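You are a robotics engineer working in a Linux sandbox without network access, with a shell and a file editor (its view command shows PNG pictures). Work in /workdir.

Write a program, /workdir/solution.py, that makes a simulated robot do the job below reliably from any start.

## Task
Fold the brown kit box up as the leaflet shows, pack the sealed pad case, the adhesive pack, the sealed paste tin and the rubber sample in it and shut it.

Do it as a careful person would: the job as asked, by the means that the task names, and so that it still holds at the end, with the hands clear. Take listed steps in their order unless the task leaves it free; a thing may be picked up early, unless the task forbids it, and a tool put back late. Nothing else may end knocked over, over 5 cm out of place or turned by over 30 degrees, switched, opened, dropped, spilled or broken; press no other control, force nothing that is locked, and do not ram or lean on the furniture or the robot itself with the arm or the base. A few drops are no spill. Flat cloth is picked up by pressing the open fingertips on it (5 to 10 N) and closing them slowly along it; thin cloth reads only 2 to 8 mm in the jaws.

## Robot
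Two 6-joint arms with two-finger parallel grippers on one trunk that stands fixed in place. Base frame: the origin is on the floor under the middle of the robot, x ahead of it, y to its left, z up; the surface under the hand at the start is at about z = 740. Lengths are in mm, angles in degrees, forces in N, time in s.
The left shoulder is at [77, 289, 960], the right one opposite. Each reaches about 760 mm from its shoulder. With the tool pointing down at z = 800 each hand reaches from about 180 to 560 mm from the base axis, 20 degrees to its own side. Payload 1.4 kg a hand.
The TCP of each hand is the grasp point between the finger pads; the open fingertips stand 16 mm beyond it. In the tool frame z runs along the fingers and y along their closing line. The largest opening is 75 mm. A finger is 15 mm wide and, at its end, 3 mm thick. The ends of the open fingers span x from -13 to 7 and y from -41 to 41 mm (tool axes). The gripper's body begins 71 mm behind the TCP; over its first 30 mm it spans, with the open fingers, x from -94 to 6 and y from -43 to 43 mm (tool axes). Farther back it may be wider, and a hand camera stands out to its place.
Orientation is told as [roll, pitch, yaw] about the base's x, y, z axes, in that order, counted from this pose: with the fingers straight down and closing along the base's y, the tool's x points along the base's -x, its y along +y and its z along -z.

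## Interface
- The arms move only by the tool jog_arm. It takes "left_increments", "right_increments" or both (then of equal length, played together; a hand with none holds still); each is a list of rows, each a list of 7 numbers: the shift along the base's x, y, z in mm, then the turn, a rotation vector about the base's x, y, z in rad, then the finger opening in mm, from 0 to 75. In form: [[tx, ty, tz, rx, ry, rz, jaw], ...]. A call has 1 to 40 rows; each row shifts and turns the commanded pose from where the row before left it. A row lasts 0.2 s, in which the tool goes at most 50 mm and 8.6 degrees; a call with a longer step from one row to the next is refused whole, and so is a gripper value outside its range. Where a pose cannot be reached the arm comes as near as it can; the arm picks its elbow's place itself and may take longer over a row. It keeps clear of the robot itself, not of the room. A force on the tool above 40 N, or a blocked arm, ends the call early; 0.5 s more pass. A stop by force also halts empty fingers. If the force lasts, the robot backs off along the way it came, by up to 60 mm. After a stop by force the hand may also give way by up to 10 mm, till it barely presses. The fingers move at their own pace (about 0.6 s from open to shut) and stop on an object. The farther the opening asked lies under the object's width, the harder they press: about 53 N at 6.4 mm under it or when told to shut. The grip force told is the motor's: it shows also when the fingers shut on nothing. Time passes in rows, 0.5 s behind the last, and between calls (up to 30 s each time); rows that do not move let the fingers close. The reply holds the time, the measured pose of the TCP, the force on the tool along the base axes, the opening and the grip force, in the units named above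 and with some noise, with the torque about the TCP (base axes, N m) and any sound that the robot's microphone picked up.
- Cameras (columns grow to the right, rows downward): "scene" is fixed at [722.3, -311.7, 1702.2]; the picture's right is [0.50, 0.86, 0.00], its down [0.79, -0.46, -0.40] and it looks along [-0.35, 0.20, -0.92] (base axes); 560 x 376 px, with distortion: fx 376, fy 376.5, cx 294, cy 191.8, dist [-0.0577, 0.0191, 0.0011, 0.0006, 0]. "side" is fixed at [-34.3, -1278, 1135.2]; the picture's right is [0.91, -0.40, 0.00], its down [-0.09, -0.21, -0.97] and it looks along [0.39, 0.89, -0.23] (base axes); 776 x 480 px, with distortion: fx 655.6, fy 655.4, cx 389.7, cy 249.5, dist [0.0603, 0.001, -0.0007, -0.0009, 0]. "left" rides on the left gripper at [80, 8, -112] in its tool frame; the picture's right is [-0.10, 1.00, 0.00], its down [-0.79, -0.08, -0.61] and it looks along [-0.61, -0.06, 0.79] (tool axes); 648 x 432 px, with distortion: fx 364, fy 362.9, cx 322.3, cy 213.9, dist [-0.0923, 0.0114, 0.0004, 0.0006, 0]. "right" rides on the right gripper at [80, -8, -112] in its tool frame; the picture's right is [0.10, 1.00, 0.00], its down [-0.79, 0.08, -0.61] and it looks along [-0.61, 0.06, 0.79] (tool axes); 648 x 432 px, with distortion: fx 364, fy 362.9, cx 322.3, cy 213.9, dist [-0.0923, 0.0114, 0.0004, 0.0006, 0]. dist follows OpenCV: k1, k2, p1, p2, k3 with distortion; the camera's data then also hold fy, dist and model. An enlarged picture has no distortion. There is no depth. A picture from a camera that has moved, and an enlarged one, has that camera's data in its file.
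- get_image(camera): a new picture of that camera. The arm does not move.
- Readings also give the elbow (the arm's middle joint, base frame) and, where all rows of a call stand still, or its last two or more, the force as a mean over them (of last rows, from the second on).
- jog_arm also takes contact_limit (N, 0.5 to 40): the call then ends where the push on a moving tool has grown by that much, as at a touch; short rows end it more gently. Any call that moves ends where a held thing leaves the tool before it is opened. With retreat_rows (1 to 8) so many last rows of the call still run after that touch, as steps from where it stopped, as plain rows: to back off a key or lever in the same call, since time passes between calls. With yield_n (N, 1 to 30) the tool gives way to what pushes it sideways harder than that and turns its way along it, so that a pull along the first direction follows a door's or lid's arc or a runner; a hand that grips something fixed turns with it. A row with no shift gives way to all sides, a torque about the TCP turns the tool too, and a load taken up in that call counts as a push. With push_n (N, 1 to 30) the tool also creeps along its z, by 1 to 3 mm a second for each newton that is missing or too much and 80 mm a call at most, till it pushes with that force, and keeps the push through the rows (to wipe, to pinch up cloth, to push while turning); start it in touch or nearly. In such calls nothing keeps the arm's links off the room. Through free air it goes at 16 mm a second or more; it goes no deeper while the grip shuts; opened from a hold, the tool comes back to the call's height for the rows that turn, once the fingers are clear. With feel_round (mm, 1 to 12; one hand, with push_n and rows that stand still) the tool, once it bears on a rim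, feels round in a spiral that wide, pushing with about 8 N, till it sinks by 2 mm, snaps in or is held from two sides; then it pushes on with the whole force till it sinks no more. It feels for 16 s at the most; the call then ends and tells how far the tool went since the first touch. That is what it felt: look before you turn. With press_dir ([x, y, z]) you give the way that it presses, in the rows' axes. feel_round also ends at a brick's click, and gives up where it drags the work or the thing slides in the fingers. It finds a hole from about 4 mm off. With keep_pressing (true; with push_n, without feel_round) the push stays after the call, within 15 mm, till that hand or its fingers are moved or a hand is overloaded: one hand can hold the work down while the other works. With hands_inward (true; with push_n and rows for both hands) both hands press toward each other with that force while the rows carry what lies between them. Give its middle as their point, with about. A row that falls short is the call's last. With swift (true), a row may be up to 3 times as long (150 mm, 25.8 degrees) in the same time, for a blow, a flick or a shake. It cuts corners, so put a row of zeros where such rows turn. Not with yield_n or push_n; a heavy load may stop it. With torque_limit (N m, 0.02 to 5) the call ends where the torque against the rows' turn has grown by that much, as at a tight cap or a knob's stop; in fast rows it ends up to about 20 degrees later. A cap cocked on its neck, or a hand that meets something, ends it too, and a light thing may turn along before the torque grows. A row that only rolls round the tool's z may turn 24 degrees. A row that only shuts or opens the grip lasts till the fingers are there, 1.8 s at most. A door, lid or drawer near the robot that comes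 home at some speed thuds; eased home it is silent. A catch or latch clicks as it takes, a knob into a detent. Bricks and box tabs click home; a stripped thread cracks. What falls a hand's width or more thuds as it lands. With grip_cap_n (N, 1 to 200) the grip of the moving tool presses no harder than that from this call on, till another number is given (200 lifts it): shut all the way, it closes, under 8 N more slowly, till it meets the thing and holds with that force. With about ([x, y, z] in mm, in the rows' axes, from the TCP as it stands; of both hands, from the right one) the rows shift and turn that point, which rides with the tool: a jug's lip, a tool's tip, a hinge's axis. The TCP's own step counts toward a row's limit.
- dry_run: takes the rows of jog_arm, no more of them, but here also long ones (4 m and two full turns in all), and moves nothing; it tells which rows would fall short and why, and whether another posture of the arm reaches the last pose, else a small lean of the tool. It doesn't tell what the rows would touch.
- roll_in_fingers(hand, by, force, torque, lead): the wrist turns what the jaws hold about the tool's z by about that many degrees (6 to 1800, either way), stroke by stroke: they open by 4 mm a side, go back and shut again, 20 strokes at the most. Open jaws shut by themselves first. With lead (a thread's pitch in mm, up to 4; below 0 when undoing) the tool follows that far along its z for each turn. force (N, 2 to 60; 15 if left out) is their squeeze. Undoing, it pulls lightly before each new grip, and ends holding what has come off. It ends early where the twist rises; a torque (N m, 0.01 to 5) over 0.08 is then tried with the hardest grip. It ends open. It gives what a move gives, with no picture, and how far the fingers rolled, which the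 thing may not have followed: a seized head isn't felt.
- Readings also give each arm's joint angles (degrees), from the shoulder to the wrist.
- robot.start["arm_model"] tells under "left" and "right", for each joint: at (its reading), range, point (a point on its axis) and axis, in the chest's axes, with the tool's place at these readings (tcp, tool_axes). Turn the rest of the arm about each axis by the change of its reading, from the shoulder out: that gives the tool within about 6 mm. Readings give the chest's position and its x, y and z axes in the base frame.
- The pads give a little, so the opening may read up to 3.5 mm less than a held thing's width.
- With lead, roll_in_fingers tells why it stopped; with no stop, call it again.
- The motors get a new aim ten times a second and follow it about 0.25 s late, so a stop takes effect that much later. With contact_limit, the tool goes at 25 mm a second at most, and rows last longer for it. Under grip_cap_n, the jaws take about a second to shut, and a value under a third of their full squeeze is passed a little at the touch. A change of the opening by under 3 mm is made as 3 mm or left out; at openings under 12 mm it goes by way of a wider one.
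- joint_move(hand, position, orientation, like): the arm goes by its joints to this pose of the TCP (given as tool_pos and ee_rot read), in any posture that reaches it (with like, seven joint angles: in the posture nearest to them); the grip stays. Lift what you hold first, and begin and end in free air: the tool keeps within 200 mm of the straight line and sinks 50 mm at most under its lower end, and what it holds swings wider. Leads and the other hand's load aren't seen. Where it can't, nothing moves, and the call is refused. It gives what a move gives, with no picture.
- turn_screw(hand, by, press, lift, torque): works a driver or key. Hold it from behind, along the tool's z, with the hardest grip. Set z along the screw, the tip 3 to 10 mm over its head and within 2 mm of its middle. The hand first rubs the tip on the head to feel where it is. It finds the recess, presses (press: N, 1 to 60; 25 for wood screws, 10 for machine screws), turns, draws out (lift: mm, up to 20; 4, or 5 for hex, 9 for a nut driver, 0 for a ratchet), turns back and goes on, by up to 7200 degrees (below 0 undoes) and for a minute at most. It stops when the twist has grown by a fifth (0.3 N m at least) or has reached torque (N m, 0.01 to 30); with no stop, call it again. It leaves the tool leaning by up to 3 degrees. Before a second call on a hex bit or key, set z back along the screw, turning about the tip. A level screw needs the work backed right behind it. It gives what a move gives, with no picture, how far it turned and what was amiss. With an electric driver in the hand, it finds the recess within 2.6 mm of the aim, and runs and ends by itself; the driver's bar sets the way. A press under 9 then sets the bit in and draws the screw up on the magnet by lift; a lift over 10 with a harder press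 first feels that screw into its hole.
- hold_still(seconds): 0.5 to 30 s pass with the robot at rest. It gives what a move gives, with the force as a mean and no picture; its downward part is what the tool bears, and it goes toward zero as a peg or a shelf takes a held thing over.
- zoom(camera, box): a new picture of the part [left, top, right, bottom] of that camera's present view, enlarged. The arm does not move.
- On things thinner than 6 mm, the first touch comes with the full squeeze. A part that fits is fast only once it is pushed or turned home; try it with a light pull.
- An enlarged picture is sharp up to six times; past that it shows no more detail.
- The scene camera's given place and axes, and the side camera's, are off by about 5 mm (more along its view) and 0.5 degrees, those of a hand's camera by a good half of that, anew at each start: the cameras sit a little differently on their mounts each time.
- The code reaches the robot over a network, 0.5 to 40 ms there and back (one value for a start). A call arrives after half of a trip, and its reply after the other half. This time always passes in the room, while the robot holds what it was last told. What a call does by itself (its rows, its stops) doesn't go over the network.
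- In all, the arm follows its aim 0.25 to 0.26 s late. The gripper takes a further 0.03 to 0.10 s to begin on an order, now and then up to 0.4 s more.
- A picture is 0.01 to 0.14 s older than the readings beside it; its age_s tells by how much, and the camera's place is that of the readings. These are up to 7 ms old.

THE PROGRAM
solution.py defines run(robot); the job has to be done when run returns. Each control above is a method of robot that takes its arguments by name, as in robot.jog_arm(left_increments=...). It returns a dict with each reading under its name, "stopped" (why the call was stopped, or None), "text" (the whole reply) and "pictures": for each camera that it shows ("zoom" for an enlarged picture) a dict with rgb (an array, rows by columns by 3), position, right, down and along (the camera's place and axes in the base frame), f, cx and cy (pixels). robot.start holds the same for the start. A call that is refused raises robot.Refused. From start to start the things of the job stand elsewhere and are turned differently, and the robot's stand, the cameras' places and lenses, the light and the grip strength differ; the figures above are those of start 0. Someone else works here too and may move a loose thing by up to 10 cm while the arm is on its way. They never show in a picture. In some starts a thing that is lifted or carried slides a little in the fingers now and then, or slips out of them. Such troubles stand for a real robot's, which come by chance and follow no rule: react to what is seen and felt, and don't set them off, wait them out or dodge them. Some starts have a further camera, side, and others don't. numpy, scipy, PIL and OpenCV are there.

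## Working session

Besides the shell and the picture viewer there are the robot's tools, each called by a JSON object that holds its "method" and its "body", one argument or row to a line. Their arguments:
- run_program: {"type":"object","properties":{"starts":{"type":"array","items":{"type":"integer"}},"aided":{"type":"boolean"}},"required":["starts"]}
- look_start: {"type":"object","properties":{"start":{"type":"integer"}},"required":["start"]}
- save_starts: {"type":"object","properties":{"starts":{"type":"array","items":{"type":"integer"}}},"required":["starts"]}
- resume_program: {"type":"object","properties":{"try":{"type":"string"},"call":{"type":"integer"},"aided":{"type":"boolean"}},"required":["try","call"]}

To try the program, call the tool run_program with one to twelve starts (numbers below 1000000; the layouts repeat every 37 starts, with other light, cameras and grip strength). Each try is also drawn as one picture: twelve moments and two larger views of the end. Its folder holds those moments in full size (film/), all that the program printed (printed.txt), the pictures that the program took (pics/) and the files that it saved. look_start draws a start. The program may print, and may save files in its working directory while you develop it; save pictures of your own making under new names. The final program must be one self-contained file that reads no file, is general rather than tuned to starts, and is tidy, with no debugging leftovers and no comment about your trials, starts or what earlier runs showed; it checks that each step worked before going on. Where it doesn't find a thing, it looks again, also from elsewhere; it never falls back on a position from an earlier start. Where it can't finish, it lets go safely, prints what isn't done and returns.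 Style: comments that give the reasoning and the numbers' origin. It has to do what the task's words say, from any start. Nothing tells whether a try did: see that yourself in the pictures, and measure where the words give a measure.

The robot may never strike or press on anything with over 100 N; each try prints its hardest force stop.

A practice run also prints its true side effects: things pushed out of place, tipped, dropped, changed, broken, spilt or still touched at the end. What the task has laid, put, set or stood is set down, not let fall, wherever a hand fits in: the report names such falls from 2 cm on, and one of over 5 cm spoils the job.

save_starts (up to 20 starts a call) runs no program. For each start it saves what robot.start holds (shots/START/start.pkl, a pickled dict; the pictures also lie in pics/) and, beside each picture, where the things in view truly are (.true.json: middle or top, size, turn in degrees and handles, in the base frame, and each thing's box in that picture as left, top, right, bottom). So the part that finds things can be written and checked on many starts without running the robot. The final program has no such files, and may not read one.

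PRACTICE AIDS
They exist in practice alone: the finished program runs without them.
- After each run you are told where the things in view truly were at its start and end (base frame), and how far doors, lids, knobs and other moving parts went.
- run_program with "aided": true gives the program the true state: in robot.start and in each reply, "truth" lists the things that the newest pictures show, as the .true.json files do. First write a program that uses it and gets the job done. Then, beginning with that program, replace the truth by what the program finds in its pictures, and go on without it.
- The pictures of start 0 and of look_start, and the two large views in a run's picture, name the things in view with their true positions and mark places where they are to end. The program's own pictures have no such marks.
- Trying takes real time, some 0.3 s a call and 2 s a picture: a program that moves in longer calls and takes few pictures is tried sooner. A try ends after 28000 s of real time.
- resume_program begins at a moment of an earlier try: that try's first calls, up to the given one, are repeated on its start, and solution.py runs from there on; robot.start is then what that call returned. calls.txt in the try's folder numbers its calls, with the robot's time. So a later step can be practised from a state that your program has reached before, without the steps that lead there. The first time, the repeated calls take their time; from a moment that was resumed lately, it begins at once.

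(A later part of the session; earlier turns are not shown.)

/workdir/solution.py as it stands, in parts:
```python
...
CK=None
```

{"method": "run_program", "body": {
  "starts": [0,4,17,21,33,1],
  "aided": true
}}

```text
start 0: the program ran to its end; ended at 1564 s after 692 calls; force stops 1, the hardest at 40 N; side effects: kit tin on the floor; picture: runs/098_start0/film.png
truly, at the start (base frame, mm): brown kit box middle [434.0, -173.0, 741.0], turned -178.0 degrees; sealed pad case middle [630.0, 55.0, 749.0], turned 165.0 degrees; brown kit box inside top [434.0, -175.0, 743.0], turned -178.0 degrees; adhesive pack middle [535.0, 100.0, 750.0], turned -12.0 degrees; sealed paste tin middle [349.0, 86.0, 749.0], turned -170.0 degrees; rubber sample middle [425.0, 120.0, 749.0], turned 32.0 degrees; brown kit box right side middle [316.0, -178.0, 741.0], turned to 0.0 degrees (shut 90.0, open 0.0); brown kit box right back ear middle [321.0, -291.0, 741.0], turned to 0.0 degrees (shut 90.0, open 0.0); brown kit box right front ear middle [311.0, -66.0, 741.0], turned to -0.0 degrees (shut 90.0, open 0.0); brown kit box back wall middle [438.0, -286.0, 741.0], turned to -0.0 degrees (shut 90.0, open 0.0); brown kit box inner wall middle [426.0, -1.0, 741.0], turned to -0.0 degrees (shut 90.0, open 0.0); brown kit box front wall middle [429.0, -60.0, 741.0], turned to -0.0 degrees (shut 90.0, open 0.0); brown kit box wall top middle [428.0, -30.0, 741.0], turned to -0.0 degrees (shut 90.0, open 0.0); brown kit box left side middle [552.0, -168.0, 741.0], turned to 0.0 degrees (shut 90.0, open 0.0); brown kit box right lid wing middle [336.0, -402.0, 741.0], turned to 0.0 degrees (shut 90.0, open 0.0); brown kit box left back ear middle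 [556.0, -281.0, 741.0], turned to 0.0 degrees (shut 90.0, open 0.0)
truly, at the end (base frame, mm): brown kit box middle [416.0, -100.0, 741.0], turned 177.0 degrees; sealed pad case middle [630.0, 55.0, 749.0], turned 165.0 degrees; brown kit box inside top [416.0, -102.0, 743.0], turned 177.0 degrees; adhesive pack middle [535.0, 100.0, 750.0], turned -12.0 degrees; sealed paste tin middle [261.0, 122.0, 9.0], turned 153.0 degrees; rubber sample middle [425.0, 120.0, 749.0], turned 32.0 degrees; brown kit box lid flap middle [400.0, -399.0, 825.0], turned to 42.2 degrees (shut 90.0, open 0.0); brown kit box right lid wing middle [319.0, -306.0, 794.0], turned to 93.8 degrees (shut 90.0, open 0.0); bored stopper middle [430.0, -618.0, 762.0], turned -90.0 degrees; bored stopper middle [430.0, -688.0, 762.0], turned -90.0 degrees; brown kit box lid middle [404.0, -315.0, 773.0], turned to 22.8 degrees (shut 90.0, open 0.0); ageing tube middle [515.0, -618.0, 803.0], turned -90.0 degrees; bored stopper middle [430.0, -758.0, 762.0], turned -90.0 degrees; ageing tube middle [515.0, -688.0, 803.0], turned -90.0 degrees; tube board middle [470.0, -688.0, 759.0], turned -90.0 degrees; brown kit box left lid wing middle [493.0, -315.0, 793.0], turned to 85.1 degrees (shut 90.0, open 0.0)
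truly, parts that move: brown kit box right side turns from 90 (shut) to 0 (open) degrees: 0 at the start, 0 to 113.1 on the way, 88.9 at the end; brown kit box right back ear turns from 90 (shut) to 0 (open) degrees: 0 at the start, -0.6 to 165.6 on the way, 84.8 at the end; brown kit box right front ear turns from 90 (shut) to 0 (open) degrees: -0 at the start, -0 to 150.7 on the way, 89.6 at the end; brown kit box back wall turns from 90 (shut) to 0 (open) degrees: -0 at the start, -2.2 to 1.4 on the way, 0 at the end; brown kit box inner wall turns from 90 (shut) to 0 (open) degrees: -0 at the start, -0.1 to 110.4 on the way, 96.2 at the end; brown kit box front wall turns from 90 (shut) to 0 (open) degrees: -0 at the start, -0.2 to 90.5 on the way, 89.5 at the end; brown kit box wall top turns from 90 (shut) to 0 (open) degrees: -0 at the start, -0.1 to 98 on the way, 83 at the end; brown kit box left side turns from 90 (shut) to 0 (open) degrees: 0 at the start, 0 to 149.2 on the way, 89 at the end
STOP raise the lid the lid does not stay up

start 4: the program ran to its end; ended at 1592 s after 801 calls; force stops 1, the hardest at 40 N; side effects: none; picture: runs/098_start4/film.png
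truly, at the start (base frame, mm): brown kit box middle [342.0, -186.0, 741.0], turned -172.0 degrees; sealed pad case middle [298.0, 89.0, 749.0], turned -176.0 degrees; brown kit box inside top [342.0, -188.0, 743.0], turned -172.0 degrees; adhesive pack middle [560.0, 117.0, 750.0], turned -146.0 degrees; sealed paste tin middle [388.0, 95.0, 749.0], turned -46.0 degrees; rubber sample middle [506.0, 6.0, 749.0], turned -172.0 degrees; brown kit box front wall middle [325.0, -74.0, 741.0], turned to -0.0 degrees (shut 90.0, open 0.0); brown kit box right side middle [225.0, -203.0, 741.0], turned to 0.0 degrees (shut 90.0, open 0.0); brown kit box right front ear middle [209.0, -92.0, 741.0], turned to -0.0 degrees (shut 90.0, open 0.0); brown kit box wall top middle [321.0, -44.0, 741.0], turned to -0.0 degrees (shut 90.0, open 0.0); brown kit box inner wall middle [316.0, -15.0, 741.0], turned to -0.0 degrees (shut 90.0, open 0.0); brown kit box back wall middle [359.0, -298.0, 741.0], turned to -0.0 degrees (shut 90.0, open 0.0); brown kit box left side middle [459.0, -169.0, 741.0], turned to 0.0 degrees (shut 90.0, open 0.0); brown kit box right back ear middle [242.0, -315.0, 741.0], turned to 0.0 degrees (shut 90.0, open 0.0); brown kit box left front ear middle [442.0, -57.0, 741.0], turned to -0.0 degrees (shut 90.0, open 0.0); brown kit box left back ear middle [475.0, -280.0, 741.0], turned to 0.0 degrees (shut 90.0, open 0.0)
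truly, at the end (base frame, mm): brown kit box middle [384.0, -137.0, 741.0], turned 179.0 degrees; sealed pad case middle [340.0, -106.0, 752.0], turned -135.0 degrees; brown kit box inside top [384.0, -139.0, 743.0], turned 179.0 degrees; adhesive pack middle [421.0, -107.0, 753.0], turned 89.0 degrees; sealed paste tin middle [341.0, -173.0, 752.0], turned -103.0 degrees; rubber sample middle [418.0, -177.0, 752.0], turned 138.0 degrees; bored stopper middle [330.0, -618.0, 762.0], turned -90.0 degrees; ageing tube middle [415.0, -618.0, 803.0], turned -90.0 degrees; bored stopper middle [330.0, -688.0, 762.0], turned -90.0 degrees; ageing tube middle [415.0, -688.0, 803.0], turned -90.0 degrees; tube board middle [370.0, -688.0, 759.0], turned -90.0 degrees; bored stopper middle [330.0, -758.0, 762.0], turned -90.0 degrees; ageing tube middle [415.0, -758.0, 803.0], turned -90.0 degrees; brown kit box right back ear middle [320.0, -220.0, 768.0], turned to 89.6 degrees (shut 90.0, open 0.0); brown kit box back wall middle [383.0, -225.0, 768.0], turned to 87.8 degrees (shut 90.0, open 0.0); brown kit box left back ear middle [445.0, -222.0, 768.0], turned to 89.6 degrees (shut 90.0, open 0.0)
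truly, parts that move: brown kit box front wall turns from 90 (shut) to 0 (open) degrees: -0 at the start, -0.2 to 90.5 on the way, 89.5 at the end; brown kit box right side turns from 90 (shut) to 0 (open) degrees: 0 at the start, 0 to 127.2 on the way, 89.7 at the end; brown kit box right front ear turns from 90 (shut) to 0 (open) degrees: -0 at the start, -0 to 150.3 on the way, 89.6 at the end; brown kit box wall top turns from 90 (shut) to 0 (open) degrees: -0 at the start, -0.2 to 90.1 on the way, 87.4 at the end; brown kit box inner wall turns from 90 (shut) to 0 (open) degrees: -0 at the start, -1.3 to 110.3 on the way, 91.9 at the end; brown kit box back wall turns from 90 (shut) to 0 (open) degrees: -0 at the start, -1 to 90.5 on the way, 87.8 at the end; brown kit box left side turns from 90 (shut) to 0 (open) degrees: 0 at the start, 0 to 146.8 on the way, 89.7 at the end; brown kit box right back ear turns from 90 (shut) to 0 (open) degrees: 0 at the start, 0 to 165.5 on the way, 89.6 at the end
DONE front=90 top=87 inner=92 back=88 lid=95 flap=85 near=90 nfe=90 nbe=90 nw=88 far=90 ffe=90 fbe=90 fw=88

start 17: the program ran to its end; ended at 1539 s after 695 calls; force stops 2, the hardest at 40 N; side effects: none; picture: runs/098_start17/film.png
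truly, at the start (base frame, mm): brown kit box middle [504.0, -156.0, 741.0], turned 177.0 degrees; sealed pad case middle [574.0, 105.0, 749.0], turned -8.0 degrees; brown kit box inside top [504.0, -158.0, 743.0], turned 177.0 degrees; adhesive pack middle [533.0, 189.0, 750.0], turned -121.0 degrees; sealed paste tin middle [427.0, 161.0, 749.0], turned 160.0 degrees; rubber sample middle [702.0, 97.0, 749.0], turned -42.0 degrees; brown kit box right side middle [386.0, -151.0, 741.0], turned to 0.0 degrees (shut 90.0, open 0.0); brown kit box right front ear middle [391.0, -38.0, 741.0], turned to -0.0 degrees (shut 90.0, open 0.0); brown kit box right back ear middle [380.0, -263.0, 741.0], turned to 0.0 degrees (shut 90.0, open 0.0); brown kit box front wall middle [509.0, -43.0, 741.0], turned to -0.0 degrees (shut 90.0, open 0.0); brown kit box wall top middle [511.0, -14.0, 741.0], turned to -0.0 degrees (shut 90.0, open 0.0); brown kit box inner wall middle [512.0, 16.0, 741.0], turned to -0.0 degrees (shut 90.0, open 0.0); brown kit box back wall middle [498.0, -270.0, 741.0], turned to -0.0 degrees (shut 90.0, open 0.0); brown kit box right lid wing middle [385.0, -376.0, 741.0], turned to 0.0 degrees (shut 90.0, open 0.0); brown kit box left side middle [622.0, -162.0, 741.0], turned to 0.0 degrees (shut 90.0, open 0.0); brown kit box left front ear middle [627.0, -50.0, 741.0], turned to -0.0 degrees (shut 90.0, open 0.0)
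truly, at the end (base frame, mm): brown kit box middle [445.0, -108.0, 741.0], turned 172.0 degrees; sealed pad case middle [592.0, 107.0, 749.0], turned 8.0 degrees; brown kit box inside top [445.0, -109.0, 743.0], turned 172.0 degrees; adhesive pack middle [533.0, 189.0, 750.0], turned -121.0 degrees; sealed paste tin middle [427.0, 161.0, 749.0], turned 160.0 degrees; rubber sample middle [702.0, 97.0, 749.0], turned -42.0 degrees; brown kit box lid flap middle [404.0, -407.0, 819.0], turned to 42.5 degrees (shut 90.0, open 0.0); brown kit box right lid wing middle [332.0, -306.0, 791.0], turned to 95.3 degrees (shut 90.0, open 0.0); bored stopper middle [480.0, -568.0, 762.0], turned -90.0 degrees; brown kit box lid middle [416.0, -322.0, 770.0], turned to 20.7 degrees (shut 90.0, open 0.0); bored stopper middle [480.0, -638.0, 762.0], turned -90.0 degrees; bored stopper middle [480.0, -708.0, 762.0], turned -90.0 degrees; brown kit box left lid wing middle [504.0, -330.0, 791.0], turned to 87.2 degrees (shut 90.0, open 0.0); ageing tube middle [565.0, -568.0, 803.0], turned -90.0 degrees; ageing tube middle [565.0, -638.0, 803.0], turned -90.0 degrees; tube board middle [520.0, -638.0, 759.0], turned -90.0 degrees
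truly, parts that move: brown kit box right side turns from 90 (shut) to 0 (open) degrees: 0 at the start, 0 to 111.1 on the way, 88.8 at the end; brown kit box right front ear turns from 90 (shut) to 0 (open) degrees: -0 at the start, -0 to 150.4 on the way, 89.6 at the end; brown kit box right back ear turns from 90 (shut) to 0 (open) degrees: 0 at the start, -0.7 to 165.1 on the way, 86 at the end; brown kit box front wall turns from 90 (shut) to 0 (open) degrees: -0 at the start, -0.7 to 90.5 on the way, 89.5 at the end; brown kit box wall top turns from 90 (shut) to 0 (open) degrees: -0 at the start, -0 to 98.5 on the way, 83 at the end; brown kit box inner wall turns from 90 (shut) to 0 (open) degrees: -0 at the start, -0.1 to 108.8 on the way, 96.2 at the end; brown kit box back wall turns from 90 (shut) to 0 (open) degrees: -0 at the start, -2.2 to 1.3 on the way, -0 at the end; brown kit box right lid wing turns from 90 (shut) to 0 (open) degrees: 0 at the start, 0 to 162.2 on the way, 95.3 at the end
STOP raise the lid the lid does not stay up

start 21: the program ran to its end; ended at 1214 s after 582 calls; force stops 0; side effects: none; picture: runs/098_start21/film.png
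truly, at the start (base frame, mm): brown kit box middle [432.0, -239.0, 741.0], turned 170.0 degrees; sealed pad case middle [430.0, 61.0, 749.0], turned 137.0 degrees; brown kit box inside top [431.0, -241.0, 743.0], turned 170.0 degrees; adhesive pack middle [551.0, 1.0, 750.0], turned 138.0 degrees; sealed paste tin middle [329.0, 17.0, 749.0], turned 84.0 degrees; rubber sample middle [334.0, 94.0, 749.0], turned -6.0 degrees; brown kit box right side middle [315.0, -218.0, 741.0], turned to 0.0 degrees (shut 90.0, open 0.0); brown kit box right back ear middle [296.0, -329.0, 741.0], turned to 0.0 degrees (shut 90.0, open 0.0); brown kit box right front ear middle [335.0, -108.0, 741.0], turned to -0.0 degrees (shut 90.0, open 0.0); brown kit box back wall middle [412.0, -351.0, 741.0], turned to -0.0 degrees (shut 90.0, open 0.0); brown kit box front wall middle [451.0, -127.0, 741.0], turned to -0.0 degrees (shut 90.0, open 0.0); brown kit box right lid wing middle [287.0, -442.0, 741.0], turned to 0.0 degrees (shut 90.0, open 0.0); brown kit box wall top middle [456.0, -98.0, 741.0], turned to -0.0 degrees (shut 90.0, open 0.0); brown kit box inner wall middle [462.0, -69.0, 741.0], turned to -0.0 degrees (shut 90.0, open 0.0); brown kit box lid middle [393.0, -457.0, 741.0], turned to 0.0 degrees (shut 90.0, open 0.0); brown kit box left side middle [548.0, -259.0, 741.0], turned to 0.0 degrees (shut 90.0, open 0.0)
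truly, at the end (base frame, mm): brown kit box middle [411.0, -101.0, 741.0], turned -180.0 degrees; sealed pad case middle [369.0, -141.0, 752.0], turned 91.0 degrees; brown kit box inside top [411.0, -103.0, 743.0], turned -180.0 degrees; adhesive pack middle [451.0, -143.0, 753.0], turned 136.0 degrees; sealed paste tin middle [447.0, -69.0, 752.0], turned 160.0 degrees; rubber sample middle [369.0, -68.0, 752.0], turned -14.0 degrees; bored stopper middle [380.0, -668.0, 762.0], turned -90.0 degrees; ageing tube middle [465.0, -668.0, 803.0], turned -90.0 degrees; bored stopper middle [380.0, -738.0, 762.0], turned -90.0 degrees; ageing tube middle [465.0, -738.0, 803.0], turned -90.0 degrees; tube board middle [420.0, -738.0, 759.0], turned -90.0 degrees; bored stopper middle [380.0, -808.0, 762.0], turned -90.0 degrees; brown kit box right back ear middle [349.0, -185.0, 768.0], turned to 89.5 degrees (shut 90.0, open 0.0); brown kit box right front ear middle [349.0, -18.0, 768.0], turned to 89.6 degrees (shut 90.0, open 0.0); ageing tube middle [465.0, -808.0, 803.0], turned -90.0 degrees; brown kit box wall top middle [411.0, -18.0, 795.0], turned to 89.7 degrees (shut 90.0, open 0.0)
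truly, parts that move: brown kit box right side turns from 90 (shut) to 0 (open) degrees: 0 at the start, 0 to 122.4 on the way, 89.8 at the end; brown kit box right back ear turns from 90 (shut) to 0 (open) degrees: 0 at the start, 0 to 165.9 on the way, 89.5 at the end; brown kit box right front ear turns from 90 (shut) to 0 (open) degrees: -0 at the start, -1.1 to 148.7 on the way, 89.6 at the end; brown kit box back wall turns from 90 (shut) to 0 (open) degrees: -0 at the start, -2.1 to 90.5 on the way, 87.8 at the end; brown kit box front wall turns from 90 (shut) to 0 (open) degrees: -0 at the start, -0.2 to 90.5 on the way, 89.5 at the end; brown kit box right lid wing turns from 90 (shut) to 0 (open) degrees: 0 at the start, 0 to 164.7 on the way, 96.9 at the end; brown kit box wall top turns from 90 (shut) to 0 (open) degrees: -0 at the start, -0 to 98.6 on the way, 89.7 at the end; brown kit box inner wall turns from 90 (shut) to 0 (open) degrees: -0 at the start, -0 to 110.4 on the way, 89.5 at the end
DONE front=90 top=90 inner=90 back=88 lid=94 flap=85 near=90 nfe=90 nbe=90 nw=97 far=90 ffe=90 fbe=90 fw=88

start 33: the program ran to its end; ended at 1708 s after 787 calls; force stops 0; side effects: none; picture: runs/098_start33/film.png
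truly, at the start (base frame, mm): brown kit box middle [395.0, -208.0, 741.0], turned 160.0 degrees; sealed pad case middle [507.0, 35.0, 749.0], turned 76.0 degrees; brown kit box inside top [395.0, -210.0, 743.0], turned 160.0 degrees; adhesive pack middle [636.0, 83.0, 750.0], turned -141.0 degrees; sealed paste tin middle [348.0, 70.0, 749.0], turned -6.0 degrees; rubber sample middle [280.0, 130.0, 749.0], turned 110.0 degrees; brown kit box right side middle [284.0, -168.0, 741.0], turned to -0.0 degrees (shut 90.0, open 0.0); brown kit box front wall middle [434.0, -102.0, 741.0], turned to -0.0 degrees (shut 90.0, open 0.0); brown kit box right front ear middle [323.0, -62.0, 741.0], turned to -0.0 degrees (shut 90.0, open 0.0); brown kit box wall top middle [445.0, -74.0, 741.0], turned to -0.0 degrees (shut 90.0, open 0.0); brown kit box back wall middle [357.0, -315.0, 741.0], turned to -0.0 degrees (shut 90.0, open 0.0); brown kit box inner wall middle [455.0, -46.0, 741.0], turned to -0.0 degrees (shut 90.0, open 0.0); brown kit box right back ear middle [246.0, -273.0, 741.0], turned to 0.0 degrees (shut 90.0, open 0.0); brown kit box left side middle [506.0, -249.0, 741.0], turned to 0.0 degrees (shut 90.0, open 0.0); brown kit box left front ear middle [545.0, -143.0, 741.0], turned to -0.0 degrees (shut 90.0, open 0.0); brown kit box left back ear middle [468.0, -354.0, 741.0], turned to 0.0 degrees (shut 90.0, open 0.0)
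truly, at the end (base frame, mm): brown kit box middle [411.0, -94.0, 741.0], turned 179.0 degrees; sealed pad case middle [366.0, -127.0, 752.0], turned 90.0 degrees; brown kit box inside top [411.0, -96.0, 743.0], turned 179.0 degrees; adhesive pack middle [447.0, -62.0, 753.0], turned 90.0 degrees; sealed paste tin middle [450.0, -134.0, 752.0], turned 31.0 degrees; rubber sample middle [369.0, -62.0, 752.0], turned 131.0 degrees; bored stopper middle [380.0, -618.0, 762.0], turned -90.0 degrees; bored stopper middle [380.0, -688.0, 762.0], turned -90.0 degrees; ageing tube middle [465.0, -618.0, 803.0], turned -90.0 degrees; ageing tube middle [465.0, -688.0, 803.0], turned -90.0 degrees; tube board middle [420.0, -688.0, 759.0], turned -90.0 degrees; bored stopper middle [380.0, -758.0, 762.0], turned -90.0 degrees; ageing tube middle [465.0, -758.0, 803.0], turned -90.0 degrees; brown kit box right front ear middle [350.0, -10.0, 768.0], turned to 89.6 degrees (shut 90.0, open 0.0); brown kit box wall top middle [412.0, -11.0, 795.0], turned to 86.8 degrees (shut 90.0, open 0.0); brown kit box right back ear middle [348.0, -177.0, 768.0], turned to 89.7 degrees (shut 90.0, open 0.0)
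truly, parts that move: brown kit box right side turns from 90 (shut) to 0 (open) degrees: -0 at the start, -0 to 129.5 on the way, 89.6 at the end; brown kit box front wall turns from 90 (shut) to 0 (open) degrees: -0 at the start, -0.4 to 90.5 on the way, 89.5 at the end; brown kit box right front ear turns from 90 (shut) to 0 (open) degrees: -0 at the start, -0 to 150.8 on the way, 89.6 at the end; brown kit box wall top turns from 90 (shut) to 0 (open) degrees: -0 at the start, -0 to 89.8 on the way, 86.8 at the end; brown kit box back wall turns from 90 (shut) to 0 (open) degrees: -0 at the start, -2 to 90.5 on the way, 87.8 at the end; brown kit box inner wall turns from 90 (shut) to 0 (open) degrees: -0 at the start, -0 to 112 on the way, 92.4 at the end; brown kit box right back ear turns from 90 (shut) to 0 (open) degrees: 0 at the start, 0 to 164.9 on the way, 89.7 at the end; brown kit box left side turns from 90 (shut) to 0 (open) degrees: 0 at the start, 0 to 148.9 on the way, 89.6 at the end
DONE front=90 top=87 inner=92 back=88 lid=94 flap=86 near=90 nfe=90 nbe=90 nw=92 far=90 ffe=90 fbe=90 fw=88

start 1: the program ran to its end; ended at 1708 s after 862 calls; force stops 1, the hardest at 40 N; side effects: kit tin on the floor; kit tin was dropped, not set down; sealed paste tin was let fall 63 cm into its place; picture: runs/098_start1/film.png
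truly, at the start (base frame, mm): brown kit box middle [487.0, -228.0, 741.0], turned -161.0 degrees; sealed pad case middle [615.0, 25.0, 749.0], turned 4.0 degrees; brown kit box inside top [488.0, -230.0, 743.0], turned -161.0 degrees; adhesive pack middle [528.0, 100.0, 750.0], turned 77.0 degrees; sealed paste tin middle [696.0, 97.0, 749.0], turned -62.0 degrees; rubber sample middle [408.0, 78.0, 749.0], turned -39.0 degrees; brown kit box right front ear middle [339.0, -161.0, 741.0], turned to -0.0 degrees (shut 90.0, open 0.0); brown kit box right side middle [376.0, -267.0, 741.0], turned to 0.0 degrees (shut 90.0, open 0.0); brown kit box front wall middle [450.0, -121.0, 741.0], turned to -0.0 degrees (shut 90.0, open 0.0); brown kit box wall top middle [440.0, -93.0, 741.0], turned to -0.0 degrees (shut 90.0, open 0.0); brown kit box inner wall middle [430.0, -65.0, 741.0], turned to -0.0 degrees (shut 90.0, open 0.0); brown kit box right back ear middle [413.0, -374.0, 741.0], turned to 0.0 degrees (shut 90.0, open 0.0); brown kit box back wall middle [525.0, -335.0, 741.0], turned to -0.0 degrees (shut 90.0, open 0.0); brown kit box left front ear middle [562.0, -83.0, 741.0], turned to -0.0 degrees (shut 90.0, open 0.0); brown kit box left side middle [599.0, -189.0, 741.0], turned to 0.0 degrees (shut 90.0, open 0.0); brown kit box right lid wing middle [460.0, -476.0, 741.0], turned to 0.0 degrees (shut 90.0, open 0.0)
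truly, at the end (base frame, mm): brown kit box middle [404.0, -82.0, 741.0], turned -180.0 degrees; sealed pad case middle [361.0, -49.0, 752.0], turned -89.0 degrees; brown kit box inside top [404.0, -84.0, 743.0], turned -180.0 degrees; adhesive pack middle [439.0, -117.0, 753.0], turned 135.0 degrees; sealed paste tin middle [473.0, 401.0, 9.0], turned -22.0 degrees; rubber sample middle [408.0, 78.0, 749.0], turned -39.0 degrees; brown kit box lid flap middle [405.0, -334.0, 903.0], turned to 49.0 degrees (shut 90.0, open 0.0); brown kit box right lid wing middle [319.0, -262.0, 846.0], turned to 94.7 degrees (shut 90.0, open 0.0); brown kit box lid middle [405.0, -272.0, 828.0], turned to 2.2 degrees (shut 90.0, open 0.0); bored stopper middle [480.0, -620.0, 762.0], turned -90.0 degrees; bored stopper middle [481.0, -690.0, 762.0], turned -90.0 degrees; brown kit box left lid wing middle [493.0, -261.0, 846.0], turned to 86.8 degrees (shut 90.0, open 0.0); ageing tube middle [565.0, -619.0, 803.0], turned -90.0 degrees; brown kit box right front ear middle [341.0, 1.0, 768.0], turned to 89.6 degrees (shut 90.0, open 0.0); brown kit box wall top middle [404.0, 1.0, 795.0], turned to 88.6 degrees (shut 90.0, open 0.0); bored stopper middle [481.0, -760.0, 762.0], turned -90.0 degrees
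truly, parts that move: brown kit box right front ear turns from 90 (shut) to 0 (open) degrees: -0 at the start, -1 to 149 on the way, 89.6 at the end; brown kit box right side turns from 90 (shut) to 0 (open) degrees: 0 at the start, 0 to 122.8 on the way, 89 at the end; brown kit box front wall turns from 90 (shut) to 0 (open) degrees: -0 at the start, -0.2 to 90.5 on the way, 89.5 at the end; brown kit box wall top turns from 90 (shut) to 0 (open) degrees: -0 at the start, -0 to 98.5 on the way, 88.6 at the end; brown kit box inner wall turns from 90 (shut) to 0 (open) degrees: -0 at the start, -0 to 109.8 on the way, 90.6 at the end; brown kit box right back ear turns from 90 (shut) to 0 (open) degrees: 0 at the start, 0 to 166 on the way, 92.4 at the end; brown kit box back wall turns from 90 (shut) to 0 (open) degrees: -0 at the start, -2.3 to 49.8 on the way, 38.5 at the end; brown kit box left front ear turns from 90 (shut) to 0 (open) degrees: -0 at the start, -24.3 to 149.2 on the way, 89.6 at the end
STOP pack the four things the paste tin is not to be seen
```

```bash
cd /workdir; cat /tmp/dryA.txt; cat > dev/lg.sh <<'E'
# lg.sh run start [width]: compact log
sed 's/|.*=>/=>/; s/'"'"'//g; s/right/R/g; s/left/L/g; s/, /,/g' /workdir/runs/$1_start$2/log.txt | grep -v '^CK' | cut -c1-${3:-130}
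E
sh dev/lg.sh 098 0
```

```text
13 STOP pack the four things the adhesive pack is out of reach    cpu 171 sim 770
36 STOP pack the four things the adhesive pack is out of reach    cpu 214 sim 803
3 DONE front=90 top=90 inner=90 back=87 lid=88 flap=75 near=90 nfe=90 nbe=94 nw=88 far=90 ffe=90 fbe=94 fw=90    cpu 722 sim 877
7 DONE front=90 top=90 inner=90 back=87 lid=88 flap=75 near=90 nfe=90 nbe=94 nw=88 far=90 ffe=90 fbe=94 fw=90    cpu 653 sim 924
9 DONE front=90 top=90 inner=90 back=87 lid=88 flap=75 near=90 nfe=90 nbe=94 nw=88 far=90 ffe=90 fbe=94 fw=90    cpu 215 sim 872
14 DONE front=90 top=90 inner=90 back=87 lid=88 flap=75 near=90 nfe=90 nbe=94 nw=90 far=90 ffe=90 fbe=94 fw=90    cpu 189 sim 866
35 STOP pack the four things the adhesive pack is out of reach    cpu 144 sim 729
2 DONE front=90 top=90 inner=90 back=87 lid=88 flap=75 near=90 nfe=90 nbe=94 nw=88 far=90 ffe=90 fbe=94 fw=90    cpu 180 sim 862
6 DONE front=90 top=90 inner=90 back=87 lid=88 flap=75 near=90 nfe=90 nbe=94 nw=90 far=90 ffe=90 fbe=94 fw=90    cpu 816 sim 887
8 DONE front=90 top=90 inner=90 back=87 lid=88 flap=75 near=90 nfe=90 nbe=94 nw=90 far=90 ffe=90 fbe=94 fw=90    cpu 473 sim 972
12 DONE front=90 top=90 inner=90 back=87 lid=88 flap=75 near=90 nfe=90 nbe=94 nw=90 far=90 ffe=90 fbe=94 fw=90    cpu 246 sim 874
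15 DONE front=90 top=90 inner=90 back=87 lid=88 flap=75 near=90 nfe=90 nbe=94 nw=90 far=90 ffe=90 fbe=94 fw=90    cpu 190 sim 873
== find the blank  [ 438. -175.    2.] [ 434. -173.    2.]
Lift far (R,60,-1,40) => 11 d -2 -1 1 t74
Lift far (R,60,-1,40) => 23 d 0 0 0 t96
Climb far (R,0,1,59) => 87 d 3 2 -1 t129
R hand: R hand out of reach,approached as far as the arm can: row 12 (row 12: the arm would meet the robots body; short by 6.0 mm 
R hand: R hand out of reach,approached as far as the arm can: row 1 (row 1: the arm would meet the robots body; short by 9.0 mm an
R hand: R hand out of reach,approached as far as the arm can: row 1 (row 1: the arm would meet the robots body; short by 10.0 mm a
Lift near (R,0,1,40) => 19 d -2 1 1 t154
trouble: no free way for the R hand
   look 96 R 0.82 near:3/19~8
Lift near (R,0,1,40) => 30 d -2 0 0 t182
Climb near (R,0,1,34) => 66 d 6 0 -1 t218
== raise the side walls near=66 far=86 ffe=-14 fbe=-14 [ 441. -174.    1.] [ 437. -171.    2.]
Lift top (R,-50,1,40) => -0,11,1 d 0 2 0 t238
Lift top (R,-50,1,40) => -0,18,0 d 0 4 0 t260
ear nbe (R,-1,0) (35,125,0,25,-60) => 92,66,y0 d -1 -1 0 t312
ear fbe (R,1,0) (-72,125,0,25,-60) => 92,87,y-1 d 0 0 -1 t364
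shift [ 444. -114.  -12.] (near,0,1,0) => 66 d 3 52 -13 t409
   cpu plan_ear 90
ear nfe (L,-1,15) (-72,-170,0,0,0) => 86,66,y1 d -3 2 1 t453
   SOUND heard thud 500.1
shift [ 359. -108.    0.] (far,50,1,0) => 87 d -83 9 11 t505
   cpu plan_ear 39
ear ffe (L,1,0) (35,-170,0,0,0) => 85,88,y0 d 0 0 0 t544
== fold the ears in top=17 near=66 nfe=85 nbe=92 far=88 ffe=85 fbe=91 [ 359. -106.   -0.] [ 353. -103.    0.]
   look 251 R FAILED 
shift [ 419. -141.    0.] (far,0,1,0) => 88 d 0 0 0 t593
shift [ 419. -141.    0.] (far,0,1,0) => 88 d 56 -33 0 t644
   cpu plan_front 302
roll_front (-15,-28) (-50,1,-30) (74,10,10,-90,18) n264 [ 416. -138.   -0.]
    r75 0,17,0 | r2 -0,17,0 | r2 -0,17,0 | l0 -0,17,0 | l0 -0,17,0 | l0 -0,21,2 | l0 8,38,10 | l0 27,36,9 | l0 47,34,8 | l15 76,27
l75 88,93,53 | l75 52,56,34 | r75 52,56,34 | r75 52,56,34 |    look 300 L 0.93 inner:43/34~4 top:48/56~4 near:83/66~9 nbe:93/79~1
=> 52,56,34 d 11 -9 -1 t709
roll_front (-15,-28) (-50,1,-30) (74,10,10,-90,18) n300 [ 424. -146.   -1.]
       look 303 R 0.90 nbe:93/79~1 inner:43/34~4 top:48/56~4
r75 52,56,34 | r2 51,56,34 | r2 51,56,34 |    look 308 L 0.88 nbe:93/79~1 inner:42/34~4 top:48/56~4
l75 51,56,34 | l75 82,56,34 | l75 90,56,34 | l50 90,56,34 | l45 87,79,52 | l36 88,85,61 | l25 90,93,67 | l12 90,70,104 | l9 90,70,
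r0 90,71,109 | r0 90,72,109 |    SOUND heard click,click 772.1
l10 90,87,94 | l13 90,87,92 | l35 90,88,92 | r0 90,88,92 | l35 90,88,92 |    look 337 L 0.99 top:72/88~1 inner:108/92~1 nbe:93/80~
=> 90,88,92 d 10 1 -1 t785
   look 340 R 0.94 top:72/88~1 inner:107/92~1 nfe:82/90~1 nbe:93/80~1
   look 352 L 0.95 nfe:81/90~2 top:72/90~1 inner:107/89~1 near:85/89~1 nbe:93/80~1
== roll the front wall over front=90 top=90 inner=89 near=89 nfe=90 nbe=80 far=89 ffe=90 fbe=91 [ 438. -145.   -2.] [ 430. -144.  
   look 355 R 0.94 nbe:93/80~1
   look 367 R 0.98 nbe:93/80~1
Lift nw (R,0,1,40) => 16 d -1 0 0 t845
   look 369 R 1.00 nbe:93/80~1
   look 381 R 0.94 nbe:93/80~1
Lift fw (R,0,1,40) => 10 d -1 1 0 t866
   look 383 R 0.98 nbe:93/80~1
   look 395 R 0.84 nbe:93/80~1
   look 397 R 0.89 nbe:93/80~1
Lift fw (R,0,1,40) => 22 d -3 0 0 t895
   look 399 R 0.98 nbe:93/80~1
   look 417 R 1.00 nbe:93/80~1
   look 419 R 1.00 nbe:93/80~1
Climb fw (R,0,1,59) => 46 d -11 3 -4 t936
   look 421 R 0.95 nbe:93/80~1
   look 435 R 1.00 nbe:93/80~1
Climb fw (R,-30,-1,56) => 86 d 0 -1 1 t968
   look 437 R 1.00 nbe:93/80~1
   look 444 R 0.99 nbe:92/80~1
shift [ 418. -132.    0.] (near,0,1,0) => 89 d -3 8 5 t988
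   look 447 R 0.99 nbe:92/80~1
R hand: stopped in row 2 (R hand): the force on the tool passed its limit at 40 N (the readings are from after the stop); the comm
   look 459 R 0.91 nbe:93/80~1
Climb nw (R,0,1,40) => 17 d 4 -1 0 t1007
   look 461 R 1.00 nbe:93/80~1
   look 477 R 0.90 nbe:92/80~1
Climb nw (R,0,1,40) => 75 d -2 0 0 t1037
   look 479 R 0.75 nbe:92/80~1
   look 499 R 1.00 nbe:92/80~1
Flatten nw (R,0,1,40) => 94 d 1 1 0 t1080
   look 501 R 0.98 nw:91/94~1 nbe:92/80~1
   look 513 R 1.00 nw:90/94~1
   look 515 R 0.99 nw:90/94~1
Lift flap (R,55,-1,40) => 16 d -1 -2 0 t1103
   look 517 R 0.89 nw:90/94~1
   look 532 R 0.85 nw:90/94~1
Climb flap (R,0,-1,2) => 52 d -5 11 1 t1128
== fold the wings and the flap front=90 top=90 inner=89 flap=52 near=89 nfe=90 nbe=81 nw=94 far=89 ffe=90 fbe=91 fw=85 [ 415. -126
lift_lid -15 (-30,84) n532 [ 415. -126.    1.]
    l51 0,-0,52 => 1,26,50 d 3 1 0 t1180
lift_lid -15 (-30,84) n552 [ 417. -125.    1.]
    l50 1,26,50 => 0,27,51 d 2 1 0 t1224
lift_lid -15 (-30,84) n568 [ 420. -123.    1.]
    l50 0,27,51 => 0,28,51 d 1 2 -1 t1268
trouble: the lid does not stay up
   look 586 scene 0.94 nw:90/94~1
lift_lid -15 (-30,84) n586 [ 417. -121.    0.]
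    l50 0,19,42 | l9 0,19,42 | l9 0,19,42 | r0 1,75,49 | r0 1,28,52 | l9 0,28,52 | l50 0,28,52 | l50 0,28,52 |    look 602 L 0.91 
=> 0,19,52 d 1 3 0 t1317
lift_lid -15 (-30,84) n602 [ 419. -119.   -0.]
       look 604 L 0.94 inner:90/93~0
l50 0,19,52 | l9 0,19,52 | l9 0,19,52 | r0 0,74,53 | r0 0,29,52 | l9 -0,29,52 | l50 0,29,52 | l50 0,29,52 |    look 618 L 0.92 top
   look 620 L 0.68 top:90/86~0 inner:90/94~0 back:4/0~2
=> 0,29,52 d -2 4 -1 t1366
lift_lid -15 (-30,84) n620 [ 417. -116.   -1.]
       look 622 L 0.87 top:90/86~0 inner:90/94~0 back:4/0~2
l50 0,29,52 | l9 0,29,52 | l9 0,29,52 | r0 0,76,48 | r0 0,29,52 | l9 0,29,52 | l51 0,29,52 | l51 0,29,52 |    look 636 L 0.97 nw:9
=> 0,19,42 d 0 1 -1 t1418
trouble: the lid does not stay up
lift_lid -15 (-22,84) n638 [ 416. -114.   -2.]
       look 640 L 0.90 top:89/84~0 inner:90/95~0
l49 0,19,42 | l9 0,19,42 | l9 0,19,42 | r0 0,74,49 | r0 0,30,52 | l9 -0,30,52 | l50 0,30,52 | l50 0,30,52 |    look 654 L 0.91 top
=> 0,30,42 d 2 3 0 t1466
lift_lid -15 (-22,84) n654 [ 418. -111.   -2.]
       look 656 L 0.96 top:90/84~0 inner:90/95~0
l50 0,30,42 | l9 0,30,42 | l9 0,30,42 | r0 0,74,48 | r0 0,30,52 | l9 0,30,52 | l50 0,30,52 | l50 0,30,52 |    look 670 L 0.88 top:
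   look 672 L 0.90 top:90/83~0 inner:90/96~0
=> 0,30,52 d 0 4 0 t1513
lift_lid -15 (-22,84) n672 [ 417. -109.   -3.]
       look 674 L 0.87 top:90/83~0 inner:90/96~0
l50 0,30,52 | l9 0,30,52 | l9 0,30,52 | r0 0,75,51 | r0 0,29,52 | l9 -0,29,52 | l50 0,29,52 | l50 0,29,52 |    look 688 L 0.98 top
=> 0,29,52 d 1 5 -1 t1559
trouble: the lid does not stay up
STOP raise the lid the lid does not stay up
```

```bash
cd /workdir; sed -i "s/grep -v '^CK'/grep -v '^CK\\\\|^ *look.*~'/" dev/lg.sh; sh dev/lg.sh 098 17 120 | head -42; grep -n "nbe:" runs/098_start17/log.txt | head -2 | cut -c1-400;  grep -n "robot's body" runs/098_start*/log.txt | cut -c1-330 | head -3; grep -n "force on the tool" runs/098_start*/log.txt | cut -c1-100
```

```text
== find the blank  [ 509. -156.   -3.] [ 504. -156.   -3.]
shift [ 408. -167.    0.] (floor,0,-40,60,0,60,70) => nan d -84 -11 5 t70
Lift far (R,60,1,40) => 14 d 3 1 0 t92
Climb far (R,60,1,59) => 87 d 6 3 0 t125
shift [ 467. -165.    0.] (far,0,1,20) => 85 d 16 2 -2 t145
shift [ 467. -165.    0.] (far,0,1,20) => 87 d 16 -1 0 t159
Lift near (R,0,-1,34) => 17 d 0 0 0 t180
R hand: stopped in row 3 (R hand): the force on the tool passed its limit at 40 N (the readings are from after the stop)
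Climb near (R,0,-1,28) => 41 d 40 3 -2 t203
Climb near (R,0,-1,22) => 60 d 10 -3 -1 t241
Climb near (R,0,-1,22) => 65 d 1 -1 0 t275
== raise the side walls near=65 far=86 ffe=-14 fbe=-14 [ 515. -162.   -3.] [ 512. -163.   -3.]
shift [ 447. -161.    0.] (near,0,1,0) => 65 d -56 -1 3 t295
Lift top (R,-50,1,40) => -0,12,1 d 0 3 0 t316
ear fbe (R,1,0) (-72,125,0,25,-60) => 92,88,y0 d 0 0 0 t370
ear nbe (R,-1,0) (35,125,0,25,-60) => 92,65,y0 d 0 -1 0 t420
shift [464. -75.  10.] (near,0,1,0) => 65 d 15 79 9 t466
   cpu plan_ear 64
ear nfe (L,-1,30) (-72,-170,0,0,0) => 85,65,y0 d -1 0 0 t509
shift [408. -71.  10.] (near,0,1,0) => 65 d -54 11 1 t538
ear ffe (L,1,0) (-72,-170,0,0,0) => 85,88,y0 d 0 0 0 t578
== fold the ears in top=12 near=65 nfe=85 nbe=92 far=88 ffe=85 fbe=92 [422. -71.  10.] [416. -72.  10.]
shift [ 467. -112.    0.] (near,0,1,0) => 65 d 52 -37 -10 t626
   cpu plan_front 174
roll_front (-35,-28) (-50,1,-30) (60,0,10,-90,18) n286 [ 469. -107.    0.]
    r75 -0,12,0 | r2 -0,12,0 | r2 -0,12,0 | l0 -0,12,0 | l0 -0,12,0 | l0 -0,13,1 | l0 5,30,11 | l0 21,34,11 | l0 50,27,7
l75 89,96,56 | l75 52,57,33 | r75 51,57,33 | r75 51,57,33 |    look 321 L 0.97 inner:50/33~5 top:43/57~4
=> 51,57,33 d 8 -14 -2 t688
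roll_front (-55,-28) (-50,1,-30) (60,0,10,-90,18) n321 [ 479. -122.   -2.]
r75 51,57,33 | r2 51,57,33 | r2 51,57,33 |    look 329 L 0.91 nfe:81/88~4 inner:45/33~4 top:45/57~4
l75 51,57,33 | l75 81,57,33 | l75 88,57,33 | l50 90,56,33 | l48 87,82,48 | l35 89,92,54 | l24 90,96,62 | l15 90,74,96 | 
l10 90,85,95 | l13 90,85,94 | l35 90,85,94 | r0 90,86,94 | l35 90,86,94 |    look 357 L 0.92 top:75/86~1 inner:111/94~1
=> 90,86,94 d 5 -3 -1 t764
== roll the front wall over front=90 top=93 inner=87 near=90 nfe=90 nbe=79 far=90 ffe=90 fbe=92 [ 488. -125.   -4.] [ 48
Lift nw (R,0,1,34) => 12 d 0 0 0 t823
Lift nw (R,0,1,28) => 21 d 0 -1 0 t846
R hand: stopped in row 3 (R hand): the force on the tool passed its limit at 40 N (the readings are from after the stop)
Climb nw (R,0,1,22) => 34 d 15 -1 1 t878
Climb nw (R,0,1,22) => 60 d 5 1 2 t930
shift [ 514. -104.  -12.] (near,0,1,0) => 90 d 12 20 -12 t962
Flatten nw (R,0,-1,30) => 96 d 0 0 0 t999
Lift flap (R,55,-1,40) => 20 d 0 -3 0 t1022
runs/098_start0/log.txt:6:right hand: right hand out of reach, approached as far as the arm can: row 12 (row 12: the arm would meet the robot's body; short by 6.0 mm and 6.0 degrees)
runs/098_start0/log.txt:7:right hand: right hand out of reach, approached as far as the arm can: row 1 (row 1: the arm would meet the robot's body; short by 9.0 mm and 8.0 degrees)
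runs/098_start0/log.txt:8:right hand: right hand out of reach, approached as far as the arm can: row 1 (row 1: the arm would meet the robot's body; short by 10.0 mm and 7.0 degrees)
runs/098_start0/log.txt:69:right hand: stopped in row 2 (right hand): the force on the tool passed i
runs/098_start1/log.txt:39:l8 90,70,110 | l9 90,70,110 | r2 90,70,110 | r75 90,71,110 | r75 90,71,11
runs/098_start17/log.txt:9:right hand: stopped in row 3 (right hand): the force on the tool passed i
runs/098_start17/log.txt:44:right hand: stopped in row 3 (right hand): the force on the tool passed 
runs/098_start4/log.txt:12:right hand: stopped in row 2 (right hand): the force on the tool passed i
```

```bash
cd /workdir; sh dev/lg.sh 098 1 150 | grep -v "^Lift\|^Climb"; grep -A3 "^carry paste" runs/098_start1/log.txt | cut -c1-400
```

```text
== find the blank  [ 492. -227.   20.] [ 487. -228.   19.]
shift [ 425. -240.    0.] (floor,0,-40,20,0,20,70) => nan d -64 -14 8 t68
== raise the side walls near=71 far=85 ffe=-10 fbe=-10 [ 419. -242.   29.] [ 417. -243.   28.]
shift [ 427. -240.    0.] (near,0,1,0) => 71 d 15 7 -27 t227
ear fbe (R,1,0) (-35,125,0,25,-60) => 92,86,y0 d 0 0 0 t322
   cpu plan_ear 44
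ear ffe (R,1,15) (-35,125,45,55,-35) => 85,86,y0 d 0 0 0 t397
shift [ 463. -233.   10.] (near,0,1,0) => 71 d 14 -3 3 t444
shift [ 463. -233.   10.] (near,0,1,0) => 71 d 6 1 1 t487
   cpu plan_ear 127
ear nfe (R,-1,0) (72,125,-45,55,-90) => 85,71,y-1 d -2 1 -1 t534
ear nbe (R,-1,0) (-35,125,0,25,-60) => 93,72,y-1 d -2 -2 -1 t583
== fold the ears in top=18 near=72 nfe=84 nbe=93 far=85 ffe=84 fbe=92 [ 451. -235.    4.] [ 449. -236.    3.]
shift [ 466. -192.    0.] (near,0,1,0) => 72 d 15 39 -4 t628
   cpu plan_front 71
roll_front (-35,-28) (-50,1,-30) (60,10,20,-90,18) n259 [ 469. -195.   -0.]
    r75 0,18,0 | r2 -0,18,0 | r2 -0,18,0 | l0 -0,18,0 | l0 -0,18,0 | l0 7,35,8 | l0 15,36,8 | l0 29,34,7 | l0 49,32,6 | l15 78,28,4 | l36 89,28,4 | l3
L hand: stopped in row 3 (L hand): the arm was blocked; the commanded pose is now the measured one
l75 86,83,46 | l75 52,57,34 | r75 52,57,34 | r75 52,57,34 |    look 295 L 0.86 inner:84/34~6 top:12/57~5
=> 52,57,34 d 7 -9 -1 t700
roll_front (-55,-28) (-50,1,-30) (74,0,20,-90,18) n299 [ 473. -206.   -2.]
r75 52,57,34 | r2 51,57,34 | r2 51,57,34 |    look 307 L 0.92 nfe:82/87~2 inner:90/34~5 top:5/56~4
l75 51,56,34 | l75 83,56,34 | l75 90,55,34 | l46 90,57,34 | l46 88,86,51 | l36 89,94,56 | l25 89,84,78 | L hand: stopped in row 4 (L hand): the held t
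l25 89,86,76 | l8 90,70,110 | L hand: stopped in row 4 (L hand): the held thing L the tool; the commanded pose is now the measured one
l8 90,70,110 | l9 90,70,110 | r2 90,70,110 | r75 90,71,110 | r75 90,71,110 | R hand: stopped in row 39 (R hand): the force on the tool passed its limi
R hand: R hand out of reach,approached as far as the arm can: row 1 (row 1: the arm would meet the other arm; short by 39.0 mm and 3.0 degrees)
R hand: R hand out of reach,approached as far as the arm can: row 1 (row 1: the arm would meet the other arm; short by 38.0 mm and 3.0 degrees)
=> 90,78,103 d 38 13 2 t756
trouble: no free way for the R hand
   SOUND heard click,click 787.7
== roll the front wall over front=90 top=90 inner=89 near=89 nfe=90 nbe=93 far=89 ffe=90 fbe=92 [ 505. -187.    1.] [ 502. -188.    1.]
shift [ 466. -178.    0.] (near,0,1,0) => 89 d -34 5 -1 t989
Flatten nw (R,0,1,30) => 78 d 6 1 1 t1026
Flatten nw (R,0,1,30) => 95 d 2 0 -1 t1065
shift [ 427. -178.    0.] (near,0,1,0) => 90 d -49 -1 -1 t1080
trouble: cannot make out the box (far wing)
== fold the wings and the flap front=90 top=90 inner=89 flap=49 near=89 nfe=90 nbe=92 nw=95 far=89 ffe=90 fbe=91 fw=87 [ 424. -165.   -8.] [ 424. -167
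lift_lid -30 (-30,84) n624 [ 424. -165.   -8.]
    l50 0,-0,49 => 40,3,49 d 1 0 -1 t1349
== raise the lid front=90 top=89 inner=90 back=40 lid=3 flap=49 near=89 nfe=90 nbe=92 nw=95 far=89 ffe=90 fbe=91 fw=87 [ 426. -165.   -9.] [ 425. -167
shift [407. -78.   0.] (near,0,1,0) => 90 d -19 84 8 t1387
carry pad case[616.  26.   4.] False L 42 46 -8 pad case[367. -53. 269.] 269 n658 [406. -83.  -1.]
    l72  =>  d -2 1 1 t1428
    true [615.  25. 749.   4.] -> [361. -49. 752. -89.] hoped [367. -53. 269.]
carry adhesive pack[530. 101.  77.] False L 25 32 -103 adhesive pack[ 447. -122.  495.] 315 n687 [407. -82.   0.]
    l58  =>  d 0 0 0 t1481
    true [528. 100. 750.  77.] -> [ 439. -117.  753.  135.] hoped [ 447. -123.  495.]
carry paste tin[700.  98. -65.] False L 48 46 -18 paste tin[487. 408.  23.] 23 n716 [406. -82.   0.]
    =>  d 0 0 0 t1497
    true [696.  97. 749. -62.] -> [696.  97. 749. -62.] hoped [700.  98. -65.]
carry paste tin[699.  98.   1.] True L 48 46 -18 paste tin[487. 408.  23.] 23 n720 [406. -82.   0.]
    l72  | l72  | l45  | l44  | l44  | l44  | l44  |    SOUND heard thud,thud 1532.3
l57  =>  d 0 0 0 t1534
    true [696.  97. 749. -62.] -> [473. 401.   9. -22.] hoped [487. 408.  23.]
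trouble: the paste tin is not to be seen
trouble: the paste tin is not to be seen
trouble: the paste tin is not to be seen
STOP pack the four things the paste tin is not to be seen
carry paste tin[700.  98. -65.] False left 48 46 -18 paste tin[487. 408.  23.] 23 n716 [406. -82.   0.]
    =>  d 0 0 0 t1497
    true [696.  97. 749. -62.] -> [696.  97. 749. -62.] hoped [700.  98. -65.]
carry paste tin[699.  98.   1.] True left 48 46 -18 paste tin[487. 408.  23.] 23 n720 [406. -82.   0.]
    l72  | l72  | l45  | l44  | l44  | l44  | l44  |    SOUND heard thud, thud 1532.3
l57  | l57  | =>  d 0 0 0 t1534
    true [696.  97. 749. -62.] -> [473. 401.   9. -22.] hoped [487. 408.  23.]
```

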